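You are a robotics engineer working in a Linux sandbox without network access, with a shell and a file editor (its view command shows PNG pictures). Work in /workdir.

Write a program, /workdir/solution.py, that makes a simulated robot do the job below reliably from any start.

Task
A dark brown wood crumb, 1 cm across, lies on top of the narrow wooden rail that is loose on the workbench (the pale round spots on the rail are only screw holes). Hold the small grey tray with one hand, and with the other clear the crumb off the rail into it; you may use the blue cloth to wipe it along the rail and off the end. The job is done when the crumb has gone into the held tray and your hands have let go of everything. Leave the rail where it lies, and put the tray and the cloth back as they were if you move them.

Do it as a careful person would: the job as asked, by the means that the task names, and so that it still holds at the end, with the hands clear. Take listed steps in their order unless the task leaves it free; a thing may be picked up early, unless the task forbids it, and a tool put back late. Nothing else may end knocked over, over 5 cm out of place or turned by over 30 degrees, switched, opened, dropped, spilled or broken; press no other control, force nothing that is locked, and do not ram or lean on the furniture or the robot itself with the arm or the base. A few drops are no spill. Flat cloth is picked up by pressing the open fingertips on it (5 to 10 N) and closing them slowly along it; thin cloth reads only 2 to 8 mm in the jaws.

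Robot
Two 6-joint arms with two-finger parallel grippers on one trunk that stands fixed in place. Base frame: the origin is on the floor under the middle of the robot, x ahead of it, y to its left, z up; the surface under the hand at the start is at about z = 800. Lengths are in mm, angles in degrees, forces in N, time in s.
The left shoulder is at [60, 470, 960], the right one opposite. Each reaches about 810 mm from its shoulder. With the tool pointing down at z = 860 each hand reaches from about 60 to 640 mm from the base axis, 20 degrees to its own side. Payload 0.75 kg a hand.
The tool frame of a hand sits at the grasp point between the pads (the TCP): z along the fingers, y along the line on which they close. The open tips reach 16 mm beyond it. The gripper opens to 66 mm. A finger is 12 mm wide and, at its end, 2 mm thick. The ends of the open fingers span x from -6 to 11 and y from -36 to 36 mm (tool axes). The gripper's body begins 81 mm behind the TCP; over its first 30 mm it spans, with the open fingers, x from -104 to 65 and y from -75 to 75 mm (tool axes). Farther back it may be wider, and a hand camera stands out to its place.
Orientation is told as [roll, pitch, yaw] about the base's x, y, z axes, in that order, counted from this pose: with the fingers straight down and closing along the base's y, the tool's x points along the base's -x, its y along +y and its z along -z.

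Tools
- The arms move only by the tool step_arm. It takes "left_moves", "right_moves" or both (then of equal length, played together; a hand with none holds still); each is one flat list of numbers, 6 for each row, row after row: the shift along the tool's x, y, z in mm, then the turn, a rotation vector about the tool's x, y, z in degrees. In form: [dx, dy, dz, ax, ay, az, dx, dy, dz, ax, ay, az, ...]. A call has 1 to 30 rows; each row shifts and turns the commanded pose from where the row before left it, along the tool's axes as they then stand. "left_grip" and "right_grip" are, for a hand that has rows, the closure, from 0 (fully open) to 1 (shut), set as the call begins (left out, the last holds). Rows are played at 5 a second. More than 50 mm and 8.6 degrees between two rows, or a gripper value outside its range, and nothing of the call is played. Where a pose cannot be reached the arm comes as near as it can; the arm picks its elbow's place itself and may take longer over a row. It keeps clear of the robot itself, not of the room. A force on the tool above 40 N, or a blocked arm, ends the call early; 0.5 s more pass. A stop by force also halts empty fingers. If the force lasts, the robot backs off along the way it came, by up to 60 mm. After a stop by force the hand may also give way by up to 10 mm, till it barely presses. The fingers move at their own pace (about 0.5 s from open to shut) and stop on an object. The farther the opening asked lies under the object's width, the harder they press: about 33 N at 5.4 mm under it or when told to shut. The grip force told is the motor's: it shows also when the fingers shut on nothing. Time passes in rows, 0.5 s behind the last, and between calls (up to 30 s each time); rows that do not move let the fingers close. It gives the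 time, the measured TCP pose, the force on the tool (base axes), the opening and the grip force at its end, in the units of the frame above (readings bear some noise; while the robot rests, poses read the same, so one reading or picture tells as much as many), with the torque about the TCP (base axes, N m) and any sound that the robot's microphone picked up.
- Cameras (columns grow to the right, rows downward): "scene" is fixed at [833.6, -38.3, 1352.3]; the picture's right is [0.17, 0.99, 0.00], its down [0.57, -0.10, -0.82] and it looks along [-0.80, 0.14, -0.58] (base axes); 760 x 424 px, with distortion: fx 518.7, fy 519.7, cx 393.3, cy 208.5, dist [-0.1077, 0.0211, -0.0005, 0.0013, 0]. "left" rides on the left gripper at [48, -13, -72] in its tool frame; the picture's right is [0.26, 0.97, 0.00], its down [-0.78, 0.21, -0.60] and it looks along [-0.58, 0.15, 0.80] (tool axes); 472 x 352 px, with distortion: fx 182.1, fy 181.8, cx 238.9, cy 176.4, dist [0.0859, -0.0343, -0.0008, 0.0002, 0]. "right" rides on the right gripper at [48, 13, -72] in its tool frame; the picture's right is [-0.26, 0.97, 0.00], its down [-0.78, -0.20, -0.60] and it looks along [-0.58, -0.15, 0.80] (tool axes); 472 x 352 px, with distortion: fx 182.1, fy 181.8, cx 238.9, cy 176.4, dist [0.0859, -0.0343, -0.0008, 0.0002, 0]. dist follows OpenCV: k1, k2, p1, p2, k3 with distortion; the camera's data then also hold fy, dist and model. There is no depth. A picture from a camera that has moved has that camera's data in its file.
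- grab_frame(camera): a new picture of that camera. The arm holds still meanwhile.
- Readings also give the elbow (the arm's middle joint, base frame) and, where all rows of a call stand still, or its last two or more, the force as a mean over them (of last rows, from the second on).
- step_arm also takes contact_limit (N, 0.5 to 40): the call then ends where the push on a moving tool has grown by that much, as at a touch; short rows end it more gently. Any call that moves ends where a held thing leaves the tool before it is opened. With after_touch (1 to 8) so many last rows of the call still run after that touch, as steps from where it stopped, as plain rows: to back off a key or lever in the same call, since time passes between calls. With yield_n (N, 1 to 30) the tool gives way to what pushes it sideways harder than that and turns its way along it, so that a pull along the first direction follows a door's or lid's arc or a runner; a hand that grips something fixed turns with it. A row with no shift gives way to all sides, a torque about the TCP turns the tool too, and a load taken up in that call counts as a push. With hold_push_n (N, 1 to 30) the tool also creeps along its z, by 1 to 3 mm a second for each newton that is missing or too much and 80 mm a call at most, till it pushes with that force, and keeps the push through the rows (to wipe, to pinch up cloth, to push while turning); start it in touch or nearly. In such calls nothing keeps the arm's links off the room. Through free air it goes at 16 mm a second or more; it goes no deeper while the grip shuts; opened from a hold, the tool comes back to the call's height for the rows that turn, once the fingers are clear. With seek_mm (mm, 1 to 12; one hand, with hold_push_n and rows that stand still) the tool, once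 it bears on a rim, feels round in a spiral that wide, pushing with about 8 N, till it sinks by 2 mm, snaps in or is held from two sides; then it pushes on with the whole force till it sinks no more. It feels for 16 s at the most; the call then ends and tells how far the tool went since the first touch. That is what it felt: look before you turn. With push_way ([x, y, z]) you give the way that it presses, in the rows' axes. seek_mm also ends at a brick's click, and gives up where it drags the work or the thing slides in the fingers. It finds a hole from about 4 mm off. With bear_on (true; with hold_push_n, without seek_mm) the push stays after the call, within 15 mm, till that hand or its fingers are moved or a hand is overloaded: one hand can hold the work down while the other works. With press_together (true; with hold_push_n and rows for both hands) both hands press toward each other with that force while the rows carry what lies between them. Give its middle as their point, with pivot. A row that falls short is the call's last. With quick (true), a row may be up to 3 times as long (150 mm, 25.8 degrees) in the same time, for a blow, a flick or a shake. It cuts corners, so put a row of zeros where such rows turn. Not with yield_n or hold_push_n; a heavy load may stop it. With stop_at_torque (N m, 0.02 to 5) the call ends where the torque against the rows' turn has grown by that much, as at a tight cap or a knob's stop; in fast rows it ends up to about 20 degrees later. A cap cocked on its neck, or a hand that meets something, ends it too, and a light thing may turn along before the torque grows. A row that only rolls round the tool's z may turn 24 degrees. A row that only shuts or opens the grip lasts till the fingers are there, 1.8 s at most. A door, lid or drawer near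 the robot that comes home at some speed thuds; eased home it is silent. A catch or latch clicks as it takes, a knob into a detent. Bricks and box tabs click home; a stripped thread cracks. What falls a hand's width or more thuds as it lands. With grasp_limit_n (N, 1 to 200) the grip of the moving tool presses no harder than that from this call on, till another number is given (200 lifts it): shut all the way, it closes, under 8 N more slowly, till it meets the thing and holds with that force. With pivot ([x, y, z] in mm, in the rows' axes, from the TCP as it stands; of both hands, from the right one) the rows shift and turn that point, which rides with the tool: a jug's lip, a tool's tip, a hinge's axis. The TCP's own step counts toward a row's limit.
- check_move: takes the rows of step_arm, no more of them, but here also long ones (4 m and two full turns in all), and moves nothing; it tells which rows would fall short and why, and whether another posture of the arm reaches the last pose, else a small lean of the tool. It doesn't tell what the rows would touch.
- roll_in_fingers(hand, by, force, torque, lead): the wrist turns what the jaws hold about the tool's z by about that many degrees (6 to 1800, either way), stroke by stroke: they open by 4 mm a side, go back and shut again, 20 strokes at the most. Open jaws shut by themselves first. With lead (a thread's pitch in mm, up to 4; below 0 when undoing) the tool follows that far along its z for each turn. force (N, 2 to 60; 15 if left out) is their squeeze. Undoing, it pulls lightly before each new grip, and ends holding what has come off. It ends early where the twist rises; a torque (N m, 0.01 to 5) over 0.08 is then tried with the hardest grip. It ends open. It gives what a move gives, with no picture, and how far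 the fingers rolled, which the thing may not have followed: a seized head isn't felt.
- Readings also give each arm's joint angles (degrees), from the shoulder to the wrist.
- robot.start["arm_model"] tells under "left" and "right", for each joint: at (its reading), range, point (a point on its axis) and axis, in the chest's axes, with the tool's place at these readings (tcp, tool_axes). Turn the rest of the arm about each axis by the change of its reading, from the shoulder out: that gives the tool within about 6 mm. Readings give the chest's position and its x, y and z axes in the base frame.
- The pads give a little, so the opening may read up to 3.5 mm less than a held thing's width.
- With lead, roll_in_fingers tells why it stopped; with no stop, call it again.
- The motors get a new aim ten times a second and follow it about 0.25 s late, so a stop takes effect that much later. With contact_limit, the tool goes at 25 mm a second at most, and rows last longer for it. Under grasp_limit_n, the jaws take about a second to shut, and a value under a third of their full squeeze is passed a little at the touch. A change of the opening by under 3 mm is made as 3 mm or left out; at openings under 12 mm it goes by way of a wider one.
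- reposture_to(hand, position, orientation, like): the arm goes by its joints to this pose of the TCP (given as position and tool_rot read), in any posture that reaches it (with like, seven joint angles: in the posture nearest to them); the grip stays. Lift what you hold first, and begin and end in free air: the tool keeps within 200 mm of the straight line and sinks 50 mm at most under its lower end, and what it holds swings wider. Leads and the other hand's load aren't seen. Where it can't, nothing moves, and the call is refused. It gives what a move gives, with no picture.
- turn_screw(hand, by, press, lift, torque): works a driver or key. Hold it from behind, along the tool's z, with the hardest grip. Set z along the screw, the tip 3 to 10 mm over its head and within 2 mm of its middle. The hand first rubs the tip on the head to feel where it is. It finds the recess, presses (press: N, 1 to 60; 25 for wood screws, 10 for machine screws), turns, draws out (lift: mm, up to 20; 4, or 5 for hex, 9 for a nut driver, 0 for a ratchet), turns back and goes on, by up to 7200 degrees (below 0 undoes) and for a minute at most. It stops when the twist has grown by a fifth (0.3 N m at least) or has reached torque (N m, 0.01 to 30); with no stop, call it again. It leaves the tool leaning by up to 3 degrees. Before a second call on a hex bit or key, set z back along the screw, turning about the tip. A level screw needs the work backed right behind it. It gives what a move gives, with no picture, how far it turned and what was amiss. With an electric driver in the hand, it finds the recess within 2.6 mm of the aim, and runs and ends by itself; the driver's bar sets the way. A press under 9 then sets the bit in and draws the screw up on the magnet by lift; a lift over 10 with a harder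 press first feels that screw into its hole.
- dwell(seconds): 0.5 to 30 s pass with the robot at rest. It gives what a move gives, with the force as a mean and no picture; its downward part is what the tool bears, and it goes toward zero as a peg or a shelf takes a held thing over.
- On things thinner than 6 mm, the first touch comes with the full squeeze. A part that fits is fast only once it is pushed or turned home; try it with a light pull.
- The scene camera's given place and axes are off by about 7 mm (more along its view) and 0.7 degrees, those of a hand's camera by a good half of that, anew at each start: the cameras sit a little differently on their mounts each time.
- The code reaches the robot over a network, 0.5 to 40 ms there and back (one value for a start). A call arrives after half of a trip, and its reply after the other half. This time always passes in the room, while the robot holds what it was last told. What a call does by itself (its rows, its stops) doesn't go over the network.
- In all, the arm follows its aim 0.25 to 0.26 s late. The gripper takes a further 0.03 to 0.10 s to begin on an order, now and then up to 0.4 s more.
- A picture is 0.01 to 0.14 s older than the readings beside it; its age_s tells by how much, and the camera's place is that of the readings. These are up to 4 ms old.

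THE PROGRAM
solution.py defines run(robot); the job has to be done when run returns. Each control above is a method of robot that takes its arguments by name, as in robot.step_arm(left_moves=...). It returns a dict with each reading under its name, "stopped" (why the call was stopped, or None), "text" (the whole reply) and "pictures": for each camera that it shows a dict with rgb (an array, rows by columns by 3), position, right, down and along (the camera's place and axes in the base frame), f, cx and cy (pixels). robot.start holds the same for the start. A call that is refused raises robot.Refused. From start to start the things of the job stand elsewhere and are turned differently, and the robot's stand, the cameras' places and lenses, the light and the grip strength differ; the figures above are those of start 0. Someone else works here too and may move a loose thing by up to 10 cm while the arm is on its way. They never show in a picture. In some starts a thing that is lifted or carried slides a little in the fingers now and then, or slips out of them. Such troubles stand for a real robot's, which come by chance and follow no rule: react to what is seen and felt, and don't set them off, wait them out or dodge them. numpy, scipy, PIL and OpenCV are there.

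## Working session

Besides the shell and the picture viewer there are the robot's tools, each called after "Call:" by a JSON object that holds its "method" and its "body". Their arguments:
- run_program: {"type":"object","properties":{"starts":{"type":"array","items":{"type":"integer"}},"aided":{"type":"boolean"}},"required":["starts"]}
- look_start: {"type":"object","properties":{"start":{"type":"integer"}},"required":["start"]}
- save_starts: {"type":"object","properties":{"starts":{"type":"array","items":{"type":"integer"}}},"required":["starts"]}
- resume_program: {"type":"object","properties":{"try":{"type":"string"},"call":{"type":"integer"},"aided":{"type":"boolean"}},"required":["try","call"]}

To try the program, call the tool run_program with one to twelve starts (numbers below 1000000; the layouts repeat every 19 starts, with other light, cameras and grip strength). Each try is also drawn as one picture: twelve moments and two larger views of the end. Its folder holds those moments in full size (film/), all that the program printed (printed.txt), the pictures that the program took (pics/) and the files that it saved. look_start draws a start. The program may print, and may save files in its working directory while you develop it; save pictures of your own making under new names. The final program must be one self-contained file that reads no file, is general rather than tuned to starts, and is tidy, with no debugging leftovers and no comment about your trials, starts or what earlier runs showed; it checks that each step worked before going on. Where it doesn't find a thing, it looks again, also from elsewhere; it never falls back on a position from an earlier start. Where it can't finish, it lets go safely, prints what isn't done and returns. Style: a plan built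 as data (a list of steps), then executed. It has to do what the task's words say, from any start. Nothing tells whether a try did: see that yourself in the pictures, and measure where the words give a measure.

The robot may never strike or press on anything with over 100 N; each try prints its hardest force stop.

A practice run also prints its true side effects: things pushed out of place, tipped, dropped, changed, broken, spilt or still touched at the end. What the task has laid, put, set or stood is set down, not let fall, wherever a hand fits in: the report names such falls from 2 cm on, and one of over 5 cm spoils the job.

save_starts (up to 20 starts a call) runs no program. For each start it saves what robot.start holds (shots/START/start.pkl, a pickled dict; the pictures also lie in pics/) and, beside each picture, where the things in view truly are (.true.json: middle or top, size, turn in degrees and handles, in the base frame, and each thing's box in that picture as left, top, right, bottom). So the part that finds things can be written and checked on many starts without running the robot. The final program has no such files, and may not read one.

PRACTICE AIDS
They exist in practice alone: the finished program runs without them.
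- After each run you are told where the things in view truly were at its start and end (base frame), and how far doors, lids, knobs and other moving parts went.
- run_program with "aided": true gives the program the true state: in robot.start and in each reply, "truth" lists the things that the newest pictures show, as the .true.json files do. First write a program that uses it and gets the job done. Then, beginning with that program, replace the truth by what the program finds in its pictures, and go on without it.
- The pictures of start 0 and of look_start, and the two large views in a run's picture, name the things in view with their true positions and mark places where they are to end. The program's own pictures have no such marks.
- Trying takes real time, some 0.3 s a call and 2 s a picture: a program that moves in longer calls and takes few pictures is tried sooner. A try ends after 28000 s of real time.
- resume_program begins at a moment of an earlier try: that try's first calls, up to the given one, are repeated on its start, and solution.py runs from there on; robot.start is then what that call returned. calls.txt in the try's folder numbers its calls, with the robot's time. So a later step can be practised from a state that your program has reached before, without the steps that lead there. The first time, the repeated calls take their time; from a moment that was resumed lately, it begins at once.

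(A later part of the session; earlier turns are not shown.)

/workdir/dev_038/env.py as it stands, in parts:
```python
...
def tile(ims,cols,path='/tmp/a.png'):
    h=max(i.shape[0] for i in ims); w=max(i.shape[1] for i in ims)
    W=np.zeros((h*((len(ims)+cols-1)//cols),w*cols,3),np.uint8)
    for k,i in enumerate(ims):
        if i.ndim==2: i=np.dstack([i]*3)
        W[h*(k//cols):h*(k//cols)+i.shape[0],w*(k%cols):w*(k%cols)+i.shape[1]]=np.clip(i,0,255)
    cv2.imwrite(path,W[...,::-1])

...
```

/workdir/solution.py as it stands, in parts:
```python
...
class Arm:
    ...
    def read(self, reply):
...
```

View /workdir/runs/048_start509/film.png

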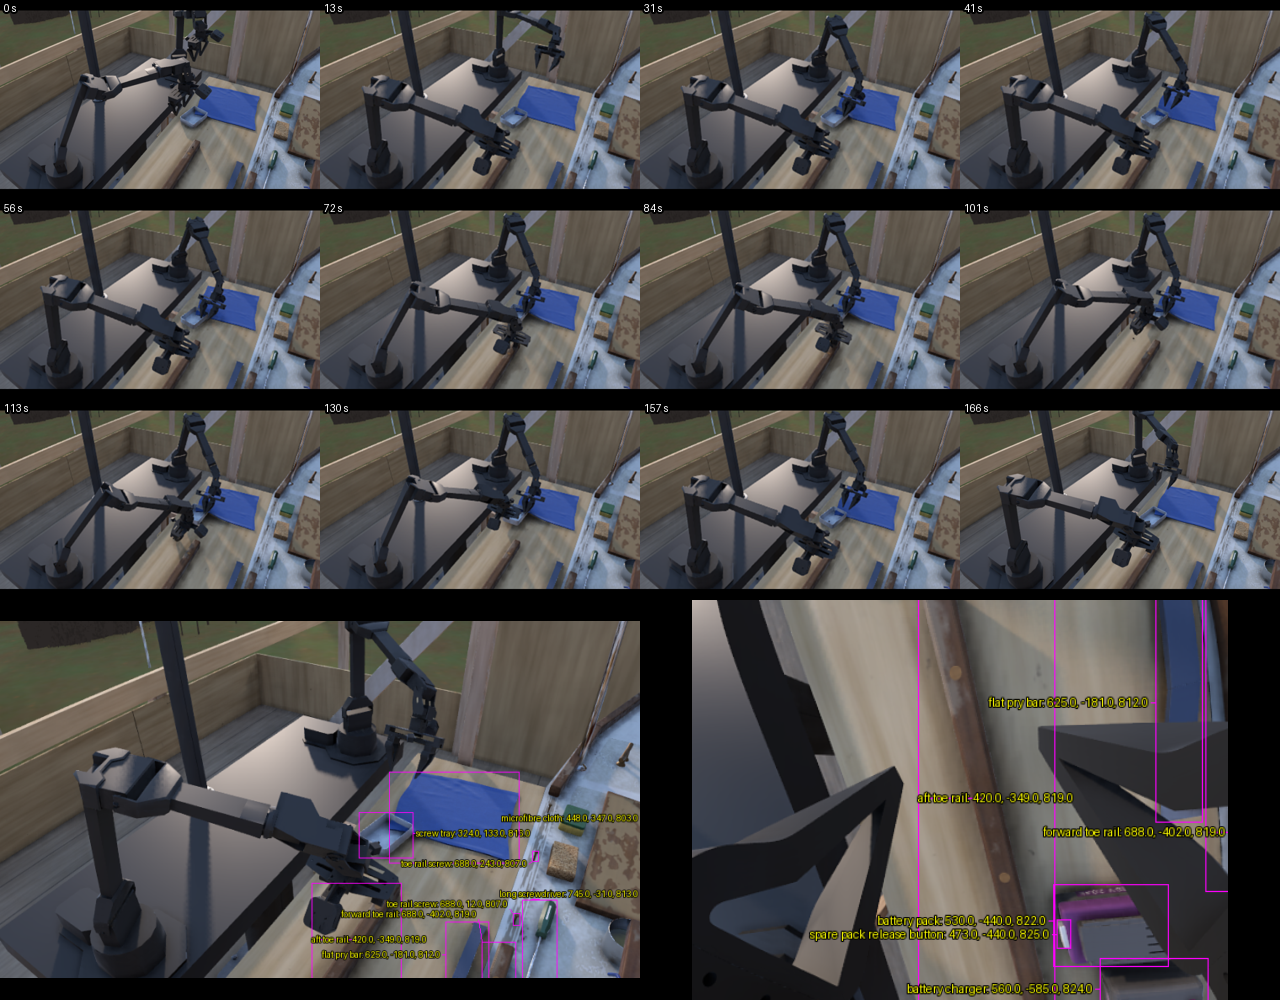

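Call:
{"method": "run_program", "body": {"starts": [512,513,514,515,516,517,518,519,520,521,528,530]}}

```text
start 512: the program ran to its end; ended at 118 s after 110 calls; force stops 0; side effects: none; picture: runs/049_start512/film.png
truly, at the start (base frame, mm): screw tray middle [365.0, 78.0, 816.0], turned -129.0 degrees; microfibre cloth middle [499.0, 351.0, 803.0], its own corners [[686.0, 206.0, 804.0], [643.0, 527.0, 803.0], [323.0, 490.0, 804.0], [365.0, 170.0, 803.0]], 100% lying open; aft toe rail middle [470.0, -350.0, 819.0], turned 90.0 degrees; flat pry bar middle [675.0, -181.0, 812.0], turned 90.0 degrees
truly, at the end (base frame, mm): screw tray middle [364.0, 77.0, 816.0], turned -129.0 degrees; bung chip middle [323.0, 49.0, 806.0], turned -84.0 degrees; aft toe rail middle [470.0, -350.0, 819.0], turned 90.0 degrees; flat pry bar middle [675.0, -181.0, 812.0], turned 90.0 degrees; spare pack release button middle [523.0, -440.0, 825.0], slid to -0.0 (shut 0.0, open 4.0); microfibre cloth middle [499.0, 351.0, 803.0], its own corners [[686.0, 206.0, 804.0], [643.0, 527.0, 803.0], [323.0, 490.0, 804.0], [365.0, 170.0, 803.0]], 100% lying open; battery pack middle [580.0, -440.0, 822.0], turned 180.0 degrees; forward toe rail middle [738.0, -402.0, 819.0], turned 90.0 degrees; toe rail screw middle [738.0, 243.0, 807.0], turned 90.0 degrees; battery charger middle [610.0, -585.0, 824.0], turned 90.0 degrees
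truly, parts that move: spare pack release button slides from 0 (shut) to 4 (open) mm: -0 at the start, -0 to -0 on the way, -0 at the end
Done: the crumb is in the tray, and the tray is back in its place.

start 513: the program ran to its end; ended at 106 s after 100 calls; force stops 0; side effects: none; picture: runs/049_start513/film.png
truly, at the start (base frame, mm): screw tray middle [367.0, 100.0, 816.0], turned -166.0 degrees; bung chip middle [420.0, -30.0, 840.0], turned 90.0 degrees; aft toe rail middle [420.0, -300.0, 819.0], turned 90.0 degrees; flat pry bar middle [625.0, -131.0, 812.0], turned 90.0 degrees; spare pack release button middle [473.0, -390.0, 825.0], slid to -0.0 (shut 0.0, open 4.0); microfibre cloth middle [449.0, 401.0, 803.0], its own corners [[636.0, 256.0, 804.0], [593.0, 577.0, 803.0], [273.0, 540.0, 804.0], [315.0, 220.0, 803.0]], 100% lying open; battery pack middle [530.0, -390.0, 822.0], turned 180.0 degrees; toe rail screw middle [688.0, 62.0, 807.0], turned 90.0 degrees
truly, at the end (base frame, mm): screw tray middle [368.0, 96.0, 816.0], turned -166.0 degrees; bung chip middle [367.0, 65.0, 806.0], turned -22.0 degrees; aft toe rail middle [420.0, -300.0, 819.0], turned 90.0 degrees; flat pry bar middle [625.0, -131.0, 812.0], turned 90.0 degrees; spare pack release button middle [473.0, -390.0, 825.0], slid to -0.0 (shut 0.0, open 4.0); microfibre cloth middle [449.0, 401.0, 803.0], its own corners [[636.0, 256.0, 804.0], [593.0, 577.0, 803.0], [273.0, 540.0, 804.0], [315.0, 220.0, 803.0]], 100% lying open; battery pack middle [530.0, -390.0, 822.0], turned 180.0 degrees; forward toe rail middle [688.0, -352.0, 819.0], turned 90.0 degrees; battery charger middle [560.0, -535.0, 824.0], turned 90.0 degrees
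truly, parts that move: spare pack release button slides from 0 (shut) to 4 (open) mm: -0 at the start, -0 to -0 on the way, -0 at the end
Done: the crumb is in the tray, and the tray is back in its place.

start 514: the program ran to its end; ended at 108 s after 106 calls; force stops 0; side effects: none; picture: runs/049_start514/film.png
truly, at the start (base frame, mm): screw tray middle [410.0, 134.0, 816.0], turned 152.0 degrees; bung chip middle [420.0, -30.0, 840.0], turned 90.0 degrees; aft toe rail middle [420.0, -300.0, 819.0], turned 90.0 degrees; microfibre cloth middle [449.0, 401.0, 803.0], its own corners [[636.0, 256.0, 804.0], [593.0, 577.0, 803.0], [273.0, 540.0, 804.0], [315.0, 220.0, 803.0]], 100% lying open; flat pry bar middle [625.0, -131.0, 812.0], turned 90.0 degrees
truly, at the end (base frame, mm): screw tray middle [407.0, 129.0, 816.0], turned 152.0 degrees; bung chip middle [391.0, 103.0, 806.0], turned -162.0 degrees; aft toe rail middle [420.0, -300.0, 819.0], turned 90.0 degrees; microfibre cloth middle [449.0, 401.0, 803.0], its own corners [[636.0, 256.0, 804.0], [593.0, 577.0, 803.0], [273.0, 540.0, 804.0], [315.0, 220.0, 803.0]], 100% lying open; flat pry bar middle [625.0, -131.0, 812.0], turned 90.0 degrees; spare pack release button middle [473.0, -390.0, 825.0], slid to -0.0 (shut 0.0, open 4.0); battery pack middle [530.0, -390.0, 822.0], turned 180.0 degrees; toe rail screw middle [688.0, 293.0, 807.0], turned 90.0 degrees; forward toe rail middle [688.0, -352.0, 819.0], turned 90.0 degrees; toe rail screw middle [688.0, 62.0, 807.0], turned 90.0 degrees; sanding block middle [755.0, 310.0, 815.0], turned 92.0 degrees; long screwdriver middle [745.0, 19.0, 813.0], turned -92.0 degrees; battery charger middle [560.0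, -535.0, 824.0], turned 90.0 degrees
truly, parts that move: spare pack release button slides from 0 (shut) to 4 (open) mm: -0 at the start, -0 to -0 on the way, -0 at the end
Done: the crumb is in the tray, and the tray is back in its place.

start 515: the program ran to its end; ended at 113 s after 100 calls; force stops 0; side effects: none; picture: runs/049_start515/film.png
truly, at the start (base frame, mm): screw tray middle [526.0, 69.0, 816.0], turned -142.0 degrees; bung chip middle [420.0, -80.0, 840.0], turned 90.0 degrees; microfibre cloth middle [449.0, 351.0, 803.0], its own corners [[636.0, 206.0, 804.0], [593.0, 527.0, 803.0], [273.0, 490.0, 804.0], [315.0, 170.0, 803.0]], 100% lying open; aft toe rail middle [420.0, -350.0, 819.0], turned 90.0 degrees; flat pry bar middle [625.0, -181.0, 812.0], turned 90.0 degrees; toe rail screw middle [688.0, 243.0, 807.0], turned 90.0 degrees; spare pack release button middle [473.0, -440.0, 825.0], slid to -0.0 (shut 0.0, open 4.0); toe rail screw middle [688.0, 12.0, 807.0], turned 90.0 degrees; sanding block middle [755.0, 260.0, 815.0], turned 92.0 degrees; battery pack middle [530.0, -440.0, 822.0], turned 180.0 degrees; long screwdriver middle [745.0, -31.0, 813.0], turned -92.0 degrees
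truly, at the end (base frame, mm): screw tray middle [527.0, 67.0, 816.0], turned -142.0 degrees; bung chip middle [538.0, 36.0, 806.0], turned 26.0 degrees; aft toe rail middle [419.0, -350.0, 819.0], turned 90.0 degrees; toe rail screw middle [688.0, 243.0, 807.0], turned 90.0 degrees; toe rail screw middle [688.0, 12.0, 807.0], turned 90.0 degrees; flat pry bar middle [625.0, -181.0, 812.0], turned 90.0 degrees; spare pack release button middle [473.0, -440.0, 825.0], slid to -0.0 (shut 0.0, open 4.0); microfibre cloth middle [449.0, 351.0, 803.0], its own corners [[636.0, 206.0, 804.0], [593.0, 527.0, 803.0], [273.0, 490.0, 804.0], [315.0, 170.0, 803.0]], 100% lying open; long screwdriver middle [745.0, -31.0, 813.0], turned -92.0 degrees; battery pack middle [530.0, -440.0, 822.0], turned 180.0 degrees; forward toe rail middle [688.0, -402.0, 819.0], turned 90.0 degrees; battery charger middle [560.0, -585.0, 824.0], turned 90.0 degrees; rubber mallet middle [795.0, -440.0, 825.0], turned 93.0 degrees
truly, parts that move: spare pack release button slides from 0 (shut) to 4 (open) mm: -0 at the start, -0 to -0 on the way, -0 at the end
Done: the crumb is in the tray, and the tray is back in its place.

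start 516: the program ran to its end; ended at 116 s after 104 calls; force stops 0; side effects: none; picture: runs/049_start516/film.png
truly, at the start (base frame, mm): screw tray middle [345.0, 69.0, 816.0], turned 6.0 degrees; bung chip middle [470.0, -30.0, 840.0], turned 90.0 degrees; aft toe rail middle [470.0, -300.0, 819.0], turned 90.0 degrees; microfibre cloth middle [499.0, 401.0, 803.0], its own corners [[686.0, 256.0, 804.0], [643.0, 577.0, 803.0], [323.0, 540.0, 804.0], [365.0, 220.0, 803.0]], 100% lying open; spare pack release button middle [523.0, -390.0, 825.0], slid to -0.0 (shut 0.0, open 4.0); flat pry bar middle [675.0, -131.0, 812.0], turned 90.0 degrees; battery pack middle [580.0, -390.0, 822.0], turned 180.0 degrees
truly, at the end (base frame, mm): screw tray middle [344.0, 68.0, 816.0], turned 6.0 degrees; bung chip middle [354.0, 34.0, 807.0], turned -162.0 degrees; aft toe rail middle [470.0, -300.0, 819.0], turned 90.0 degrees; flat pry bar middle [675.0, -131.0, 812.0], turned 90.0 degrees; spare pack release button middle [523.0, -390.0, 825.0], slid to -0.0 (shut 0.0, open 4.0); battery pack middle [580.0, -390.0, 822.0], turned 180.0 degrees; microfibre cloth middle [499.0, 401.0, 803.0], its own corners [[686.0, 256.0, 804.0], [643.0, 577.0, 803.0], [323.0, 540.0, 804.0], [365.0, 220.0, 803.0]], 100% lying open; forward toe rail middle [738.0, -352.0, 819.0], turned 90.0 degrees; battery charger middle [610.0, -535.0, 824.0], turned 90.0 degrees
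truly, parts that move: spare pack release button slides from 0 (shut) to 4 (open) mm: -0 at the start, -0 to -0 on the way, -0 at the end
Done: the crumb is in the tray, and the tray is back in its place.

start 517: the program ran to its end; ended at 127 s after 112 calls; force stops 0; side effects: none; picture: runs/049_start517/film.png
truly, at the start (base frame, mm): screw tray middle [286.0, 102.0, 816.0], turned 39.0 degrees; bung chip middle [420.0, -30.0, 840.0], turned 90.0 degrees; aft toe rail middle [420.0, -300.0, 819.0], turned 90.0 degrees; flat pry bar middle [625.0, -131.0, 812.0], turned 90.0 degrees; microfibre cloth middle [449.0, 401.0, 803.0], its own corners [[636.0, 256.0, 804.0], [593.0, 577.0, 803.0], [273.0, 540.0, 804.0], [315.0, 220.0, 803.0]], 100% lying open; spare pack release button middle [473.0, -390.0, 825.0], slid to -0.0 (shut 0.0, open 4.0); toe rail screw middle [688.0, 62.0, 807.0], turned 90.0 degrees; battery pack middle [530.0, -390.0, 822.0], turned 180.0 degrees
truly, at the end (base frame, mm): screw tray middle [288.0, 100.0, 816.0], turned 39.0 degrees; bung chip middle [253.0, 79.0, 806.0], turned 124.0 degrees; aft toe rail middle [420.0, -302.0, 819.0], turned 90.0 degrees; flat pry bar middle [625.0, -131.0, 812.0], turned 90.0 degrees; spare pack release button middle [473.0, -390.0, 825.0], slid to -0.0 (shut 0.0, open 4.0); battery pack middle [530.0, -390.0, 822.0], turned 180.0 degrees; microfibre cloth middle [449.0, 401.0, 803.0], its own corners [[636.0, 256.0, 804.0], [593.0, 577.0, 803.0], [273.0, 540.0, 804.0], [315.0, 220.0, 803.0]], 100% lying open; forward toe rail middle [688.0, -352.0, 819.0], turned 90.0 degrees; battery charger middle [560.0, -535.0, 824.0], turned 90.0 degrees
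truly, parts that move: spare pack release button slides from 0 (shut) to 4 (open) mm: -0 at the start, -0 to -0 on the way, -0 at the end
Done: the crumb is in the tray, and the tray is back in its place.

start 518: the program ran to its end; ended at 128 s after 110 calls; force stops 0; side effects: none; picture: runs/049_start518/film.png
truly, at the start (base frame, mm): screw tray middle [312.0, 17.0, 816.0], turned 24.0 degrees; bung chip middle [420.0, -30.0, 840.0], turned 90.0 degrees; aft toe rail middle [420.0, -300.0, 819.0], turned 90.0 degrees; flat pry bar middle [625.0, -131.0, 812.0], turned 90.0 degrees; microfibre cloth middle [449.0, 401.0, 803.0], its own corners [[636.0, 256.0, 804.0], [593.0, 577.0, 803.0], [272.0, 540.0, 804.0], [315.0, 220.0, 803.0]], 100% lying open; battery pack middle [530.0, -390.0, 822.0], turned -180.0 degrees
truly, at the end (base frame, mm): screw tray middle [311.0, 14.0, 816.0], turned 24.0 degrees; bung chip middle [262.0, 3.0, 806.0], turned -65.0 degrees; aft toe rail middle [420.0, -300.0, 819.0], turned 90.0 degrees; flat pry bar middle [625.0, -131.0, 812.0], turned 90.0 degrees; spare pack release button middle [473.0, -390.0, 825.0], slid to -0.0 (shut 0.0, open 4.0); battery pack middle [530.0, -390.0, 822.0], turned -180.0 degrees; forward toe rail middle [688.0, -352.0, 819.0], turned 90.0 degrees; microfibre cloth middle [449.0, 401.0, 803.0], its own corners [[636.0, 256.0, 804.0], [593.0, 577.0, 803.0], [272.0, 540.0, 804.0], [315.0, 220.0, 803.0]], 100% lying open; toe rail screw middle [688.0, 62.0, 807.0], turned 90.0 degrees; battery charger middle [560.0, -535.0, 824.0], turned 90.0 degrees; rubber mallet middle [795.0, -390.0, 825.0], turned 93.0 degrees
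truly, parts that move: spare pack release button slides from 0 (shut) to 4 (open) mm: -0 at the start, -0 to -0 on the way, -0 at the end
Done: the crumb is in the tray, and the tray is back in its place.

start 519: the program ran to its end; ended at 150 s after 143 calls; force stops 0; side effects: none; picture: runs/049_start519/film.png
truly, at the start (base frame, mm): screw tray middle [567.0, 106.0, 816.0], turned -83.0 degrees; aft toe rail middle [470.0, -300.0, 819.0], turned 90.0 degrees; spare pack release button middle [523.0, -390.0, 825.0], slid to -0.0 (shut 0.0, open 4.0); flat pry bar middle [675.0, -131.0, 812.0], turned 90.0 degrees; microfibre cloth middle [499.0, 401.0, 803.0], its own corners [[686.0, 256.0, 804.0], [643.0, 577.0, 803.0], [323.0, 540.0, 804.0], [365.0, 220.0, 803.0]], 100% lying open; battery pack middle [580.0, -390.0, 822.0], turned 180.0 degrees
truly, at the end (base frame, mm): screw tray middle [567.0, 106.0, 816.0], turned -83.0 degrees; bung chip middle [560.0, 71.0, 806.0], turned -156.0 degrees; aft toe rail middle [470.0, -303.0, 819.0], turned 90.0 degrees; flat pry bar middle [675.0, -131.0, 812.0], turned 90.0 degrees; toe rail screw middle [738.0, 293.0, 807.0], turned 90.0 degrees; spare pack release button middle [523.0, -390.0, 825.0], slid to -0.0 (shut 0.0, open 4.0); microfibre cloth middle [499.0, 401.0, 803.0], its own corners [[686.0, 256.0, 804.0], [643.0, 577.0, 803.0], [323.0, 540.0, 804.0], [365.0, 220.0, 803.0]], 100% lying open; battery pack middle [580.0, -390.0, 822.0], turned 180.0 degrees; sanding block middle [805.0, 310.0, 815.0], turned 92.0 degrees; forward toe rail middle [738.0, -352.0, 819.0], turned 90.0 degrees; toe rail screw middle [738.0, 523.0, 807.0], turned 90.0 degrees; battery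 charger middle [610.0, -535.0, 824.0], turned 90.0 degrees; sponge middle [810.0, 500.0, 816.0]
truly, parts that move: spare pack release button slides from 0 (shut) to 4 (open) mm: -0 at the start, -0 to -0 on the way, -0 at the end
Setback (bring the tray to the rail): the tray has slid in the fingers
Done: the crumb is in the tray, and the tray is back in its place.

start 520: the program ran to its end; ended at 113 s after 108 calls; force stops 0; side effects: none; picture: runs/049_start520/film.png
truly, at the start (base frame, mm): screw tray middle [381.0, 132.0, 816.0], turned -49.0 degrees; bung chip middle [420.0, -30.0, 840.0], turned 90.0 degrees; aft toe rail middle [420.0, -300.0, 819.0], turned 90.0 degrees; microfibre cloth middle [449.0, 401.0, 803.0], its own corners [[636.0, 256.0, 804.0], [593.0, 577.0, 803.0], [273.0, 540.0, 804.0], [315.0, 220.0, 803.0]], 100% lying open; flat pry bar middle [625.0, -131.0, 812.0], turned 90.0 degrees
truly, at the end (base frame, mm): screw tray middle [383.0, 130.0, 816.0], turned -49.0 degrees; bung chip middle [350.0, 115.0, 806.0], turned -45.0 degrees; aft toe rail middle [420.0, -300.0, 819.0], turned 90.0 degrees; microfibre cloth middle [449.0, 401.0, 803.0], its own corners [[636.0, 256.0, 804.0], [593.0, 577.0, 803.0], [273.0, 540.0, 804.0], [315.0, 220.0, 803.0]], 100% lying open; flat pry bar middle [625.0, -131.0, 812.0], turned 90.0 degrees; spare pack release button middle [473.0, -390.0, 825.0], slid to -0.0 (shut 0.0, open 4.0); battery pack middle [530.0, -390.0, 822.0], turned 180.0 degrees; toe rail screw middle [688.0, 293.0, 807.0], turned 90.0 degrees; forward toe rail middle [688.0, -352.0, 819.0], turned 90.0 degrees; toe rail screw middle [688.0, 62.0, 807.0], turned 90.0 degrees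; long screwdriver middle [745.0, 19.0, 813.0], turned -92.0 degrees; sanding block middle [755.0, 310.0, 815.0], turned 92.0 degrees; battery charger middle [560.0, -535.0, 824.0], turned 90.0 degrees
truly, parts that move: spare pack release button slides from 0 (shut) to 4 (open) mm: -0 at the start, -0 to -0 on the way, -0 at the end
Done: the crumb is in the tray, and the tray is back in its place.

start 521: the program ran to its end; ended at 113 s after 111 calls; force stops 0; side effects: none; picture: runs/049_start521/film.png
truly, at the start (base frame, mm): screw tray middle [430.0, 104.0, 816.0], turned -93.0 degrees; bung chip middle [420.0, -30.0, 840.0], turned 90.0 degrees; aft toe rail middle [420.0, -300.0, 819.0], turned 90.0 degrees; microfibre cloth middle [449.0, 401.0, 803.0], its own corners [[636.0, 256.0, 804.0], [593.0, 577.0, 803.0], [273.0, 540.0, 804.0], [315.0, 220.0, 803.0]], 100% lying open; flat pry bar middle [625.0, -131.0, 812.0], turned 90.0 degrees; spare pack release button middle [473.0, -390.0, 825.0], slid to -0.0 (shut 0.0, open 4.0); toe rail screw middle [688.0, 293.0, 807.0], turned 90.0 degrees; toe rail screw middle [688.0, 62.0, 807.0], turned 90.0 degrees; battery pack middle [530.0, -390.0, 822.0], turned 180.0 degrees; long screwdriver middle [745.0, 19.0, 813.0], turned -92.0 degrees; sanding block middle [755.0, 310.0, 815.0], turned 92.0 degrees
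truly, at the end (base frame, mm): screw tray middle [434.0, 104.0, 816.0], turned -94.0 degrees; bung chip middle [423.0, 47.0, 806.0], turned -29.0 degrees; aft toe rail middle [420.0, -302.0, 819.0], turned 90.0 degrees; flat pry bar middle [625.0, -131.0, 812.0], turned 90.0 degrees; spare pack release button middle [473.0, -390.0, 825.0], slid to -0.0 (shut 0.0, open 4.0); microfibre cloth middle [449.0, 401.0, 803.0], its own corners [[636.0, 256.0, 804.0], [593.0, 577.0, 803.0], [273.0, 540.0, 804.0], [315.0, 220.0, 803.0]], 100% lying open; battery pack middle [530.0, -390.0, 822.0], turned 180.0 degrees; forward toe rail middle [688.0, -352.0, 819.0], turned 90.0 degrees; battery charger middle [560.0, -535.0, 824.0], turned 90.0 degrees; rubber mallet middle [795.0, -390.0, 825.0], turned 93.0 degrees
truly, parts that move: spare pack release button slides from 0 (shut) to 4 (open) mm: -0 at the start, -0 to -0 on the way, -0 at the end
Done: the crumb is in the tray, and the tray is back in its place.

start 528: the program ran to its end; ended at 95 s after 80 calls; force stops 0; side effects: none; picture: runs/049_start528/film.png
truly, at the start (base frame, mm): screw tray middle [328.0, 136.0, 816.0], turned -102.0 degrees; microfibre cloth middle [449.0, 350.0, 803.0], its own corners [[637.0, 206.0, 804.0], [593.0, 527.0, 803.0], [272.0, 488.0, 804.0], [318.0, 170.0, 807.0]], 100% lying open; toe rail screw middle [688.0, 243.0, 807.0], turned 90.0 degrees; aft toe rail middle [420.0, -350.0, 819.0], turned 90.0 degrees; toe rail screw middle [688.0, 12.0, 807.0], turned 90.0 degrees; flat pry bar middle [625.0, -181.0, 812.0], turned 90.0 degrees; sanding block middle [755.0, 260.0, 815.0], turned 92.0 degrees
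truly, at the end (base frame, mm): screw tray middle [326.0, 133.0, 816.0], turned -101.0 degrees; bung chip middle [319.0, 106.0, 806.0], turned 94.0 degrees; aft toe rail middle [420.0, -349.0, 819.0], turned 90.0 degrees; microfibre cloth middle [448.0, 347.0, 803.0], its own corners [[633.0, 204.0, 805.0], [591.0, 525.0, 803.0], [270.0, 483.0, 804.0], [318.0, 166.0, 807.0]], 100% lying open; flat pry bar middle [625.0, -181.0, 812.0], turned 90.0 degrees; spare pack release button middle [473.0, -440.0, 825.0], slid to -0.0 (shut 0.0, open 4.0); battery pack middle [530.0, -440.0, 822.0], turned -180.0 degrees; forward toe rail middle [688.0, -402.0, 819.0], turned 90.0 degrees; toe rail screw middle [688.0, 12.0, 807.0], turned 90.0 degrees; rubber mallet middle [795.0, -440.0, 825.0], turned 93.0 degrees; battery charger middle [560.0, -585.0, 824.0], turned 90.0 degrees; long screwdriver middle [745.0, -31.0, 813.0], turned -92.0 degrees
truly, parts that move: spare pack release button slides from 0 (shut) to 4 (open) mm: -0 at the start, -0 to -0 on the way, -0 at the end
Done: the crumb is in the tray, and the tray is back in its place.

start 530: the program ran to its end; ended at 104 s after 79 calls; force stops 0; side effects: none; picture: runs/049_start530/film.png
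truly, at the start (base frame, mm): screw tray middle [323.0, 132.0, 816.0], turned 24.0 degrees; bung chip middle [420.0, -80.0, 840.0], turned 90.0 degrees; aft toe rail middle [420.0, -350.0, 819.0], turned 90.0 degrees; flat pry bar middle [625.0, -181.0, 812.0], turned 90.0 degrees; microfibre cloth middle [449.0, 350.0, 803.0], its own corners [[636.0, 206.0, 804.0], [593.0, 527.0, 803.0], [272.0, 489.0, 804.0], [316.0, 172.0, 807.0]], 100% lying open; spare pack release button middle [473.0, -440.0, 825.0], slid to -0.0 (shut 0.0, open 4.0); toe rail screw middle [688.0, 12.0, 807.0], turned 90.0 degrees; battery pack middle [530.0, -440.0, 822.0], turned 180.0 degrees
truly, at the end (base frame, mm): screw tray middle [325.0, 133.0, 818.0], turned 26.0 degrees; bung chip middle [301.0, 121.0, 808.0], turned 38.0 degrees; aft toe rail middle [420.0, -349.0, 819.0], turned 90.0 degrees; microfibre cloth middle [446.0, 344.0, 803.0], its own corners [[627.0, 201.0, 805.0], [587.0, 523.0, 803.0], [268.0, 472.0, 804.0], [334.0, 182.0, 819.0]], 98% lying open; flat pry bar middle [625.0, -181.0, 812.0], turned 90.0 degrees; spare pack release button middle [473.0, -440.0, 825.0], slid to -0.0 (shut 0.0, open 4.0); battery pack middle [530.0, -440.0, 822.0], turned 180.0 degrees; forward toe rail middle [688.0, -402.0, 819.0], turned 90.0 degrees; battery charger middle [560.0, -585.0, 824.0], turned 90.0 degrees
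truly, parts that move: spare pack release button slides from 0 (shut) to 4 (open) mm: -0 at the start, -0 to -0 on the way, -0 at the end
Done: the crumb is in the tray, and the tray is back in its place.
```

```bash
cd /workdir; cmp solution.py runs/049_start530/solution.py && echo same; grep -nE 'open\(|pickle|truth|log\(|keep\(|import |TODO|start [0-9]' solution.py; python3 - <<'E'
import ast,re,collections
src=open('solution.py').read(); t=ast.parse(src)
names=[n.name for n in ast.walk(t) if isinstance(n,(ast.FunctionDef,ast.ClassDef))]+[x.id for n in t.body if isinstance(n,ast.Assign) for g in n.targets for x in ast.walk(g) if isinstance(x,ast.Name)]
c=collections.Counter(re.findall(r'\w+',src)); print('unused:',[n for n in names if c[n]<2 and not n.startswith('__')])
exec(open('dev/env.py').read())
from PIL import Image
d='runs/048_start509/film/'; f=sorted(os.listdir(d)); print(f)
tile([cv2.resize(np.array(Image.open(d+f[k]).convert('RGB'))[60:330,220:520],None,fx=2,fy=2,interpolation=cv2.INTER_CUBIC) for k in (7,8,11)],3)
E
grep -n '#' solution.py | cut -c1-150 | head -60
```

```text
same
11:from collections import Counter, namedtuple
12:from itertools import cycle, product
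14:import cv2
15:import numpy as np
16:from scipy import ndimage
17:from scipy.optimize import least_squares
18:from scipy.spatial.transform import Rotation
281:        logs = np.log(cv2.GaussianBlur(self.rgb, (0, 0), 1.0) + 6.0)
625:    light = sample(np.log(view.rgb.mean(2) + 6.0), pixels)
unused: []
['00_0s.png', '01_13s.png', '02_31s.png', '03_41s.png', '04_56s.png', '05_72s.png', '06_84s.png', '07_101s.png', '08_113s.png', '09_130s.png', '10_157s.png', '11_166s.png']
21:TIP = np.array([0.0, 0.0, 16.0])        # from the TCP to the fingertips, in tool axes
39:# ---------------------------------------------------------------- geometry
95:# ---------------------------------------------------------------- arms
253:# ---------------------------------------------------------------- pictures
408:# ---------------------------------------------------------------- finding things
446:    # Coarse: a cloud of trial poses is drawn together round those that have tray inside and none outside.
458:    # Fine: least squares on the edges that lie near the outline.
691:# ---------------------------------------------------------------- choosing poses
694:TRAY_LIFT, TRAY_PITCH = 18.0, 6.0       # the tray when carried, and when held against the rail
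695:CARRY_HEIGHT = 64.0                     # of a pinched crumb over the bench
696:WAITING_GAP = 48.0                      # between the rail's end and the tray, before the two are lined up
697:BLADE = np.array([3.6, -SWEEP_JAWS / 2, 0.0])   # the middle of the sweeping fingertip's edge, in tool axes
700:DROP = np.array([-32.0, 0.0, -22.0])    # where a pinched crumb is let go, in the axes of the tray's mouth
701:STAND_FRONT, STAND_TOP = 195.0, 865.0   # the robot's own stand
702:ROUND_SHOULDER = [(-40, 65, 170), (25, 65, 170), (70, 25, 170), (110, -30, 170), (245, -170, 120)]     # ahead, outward, up
864:# ---------------------------------------------------------------- the job
870:# These are counted from the rail's end: back along it, across it, and up from its top.
884:        self.setbacks = (Setback, robot.Refused, ValueError, IndexError, cv2.error)     # an unusable picture is one too
888:        self.rail = self.crumb = None           # as the right hand sees them
889:        self.tray = None                        # as the left hand last saw it on the bench
890:        self.cloth = None                       # the cloth's points round it, in its axes
891:        self.catch = None                       # the point of its wall that the cloth hangs on, if any
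892:        self.home = None                        # its pose before it was first taken
893:        self.facing = None                      # its heading at the last check, to tell its two ends apart
894:        self.in_hand = None                     # its pose in the left hand's axes
895:        self.skew = np.zeros(3)                 # from where the left hand takes it to be to where the right sees it
896:        self.specks = []                        # spots that were taken for the crumb in vain
897:        self.lost_at = None                     # where the crumb was last lost from sight or from the fingers
908:    # -- looking
1032:    # -- moving
1111:    # -- the steps
1389:# A step is due when all the facts under `given` hold and none under `unless`. The first step that is due
1390:# is done next, so after a setback the plan goes on from wherever the checks have put it.
```

View /tmp/a.png

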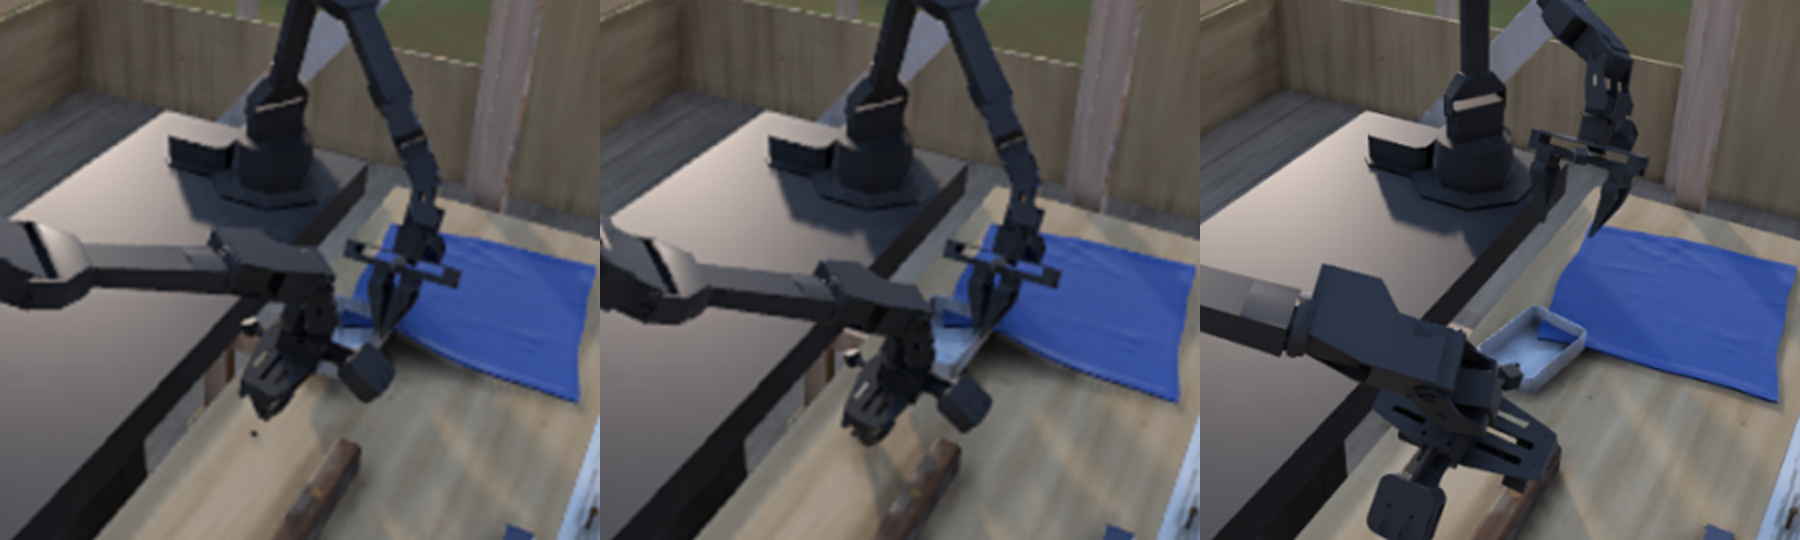

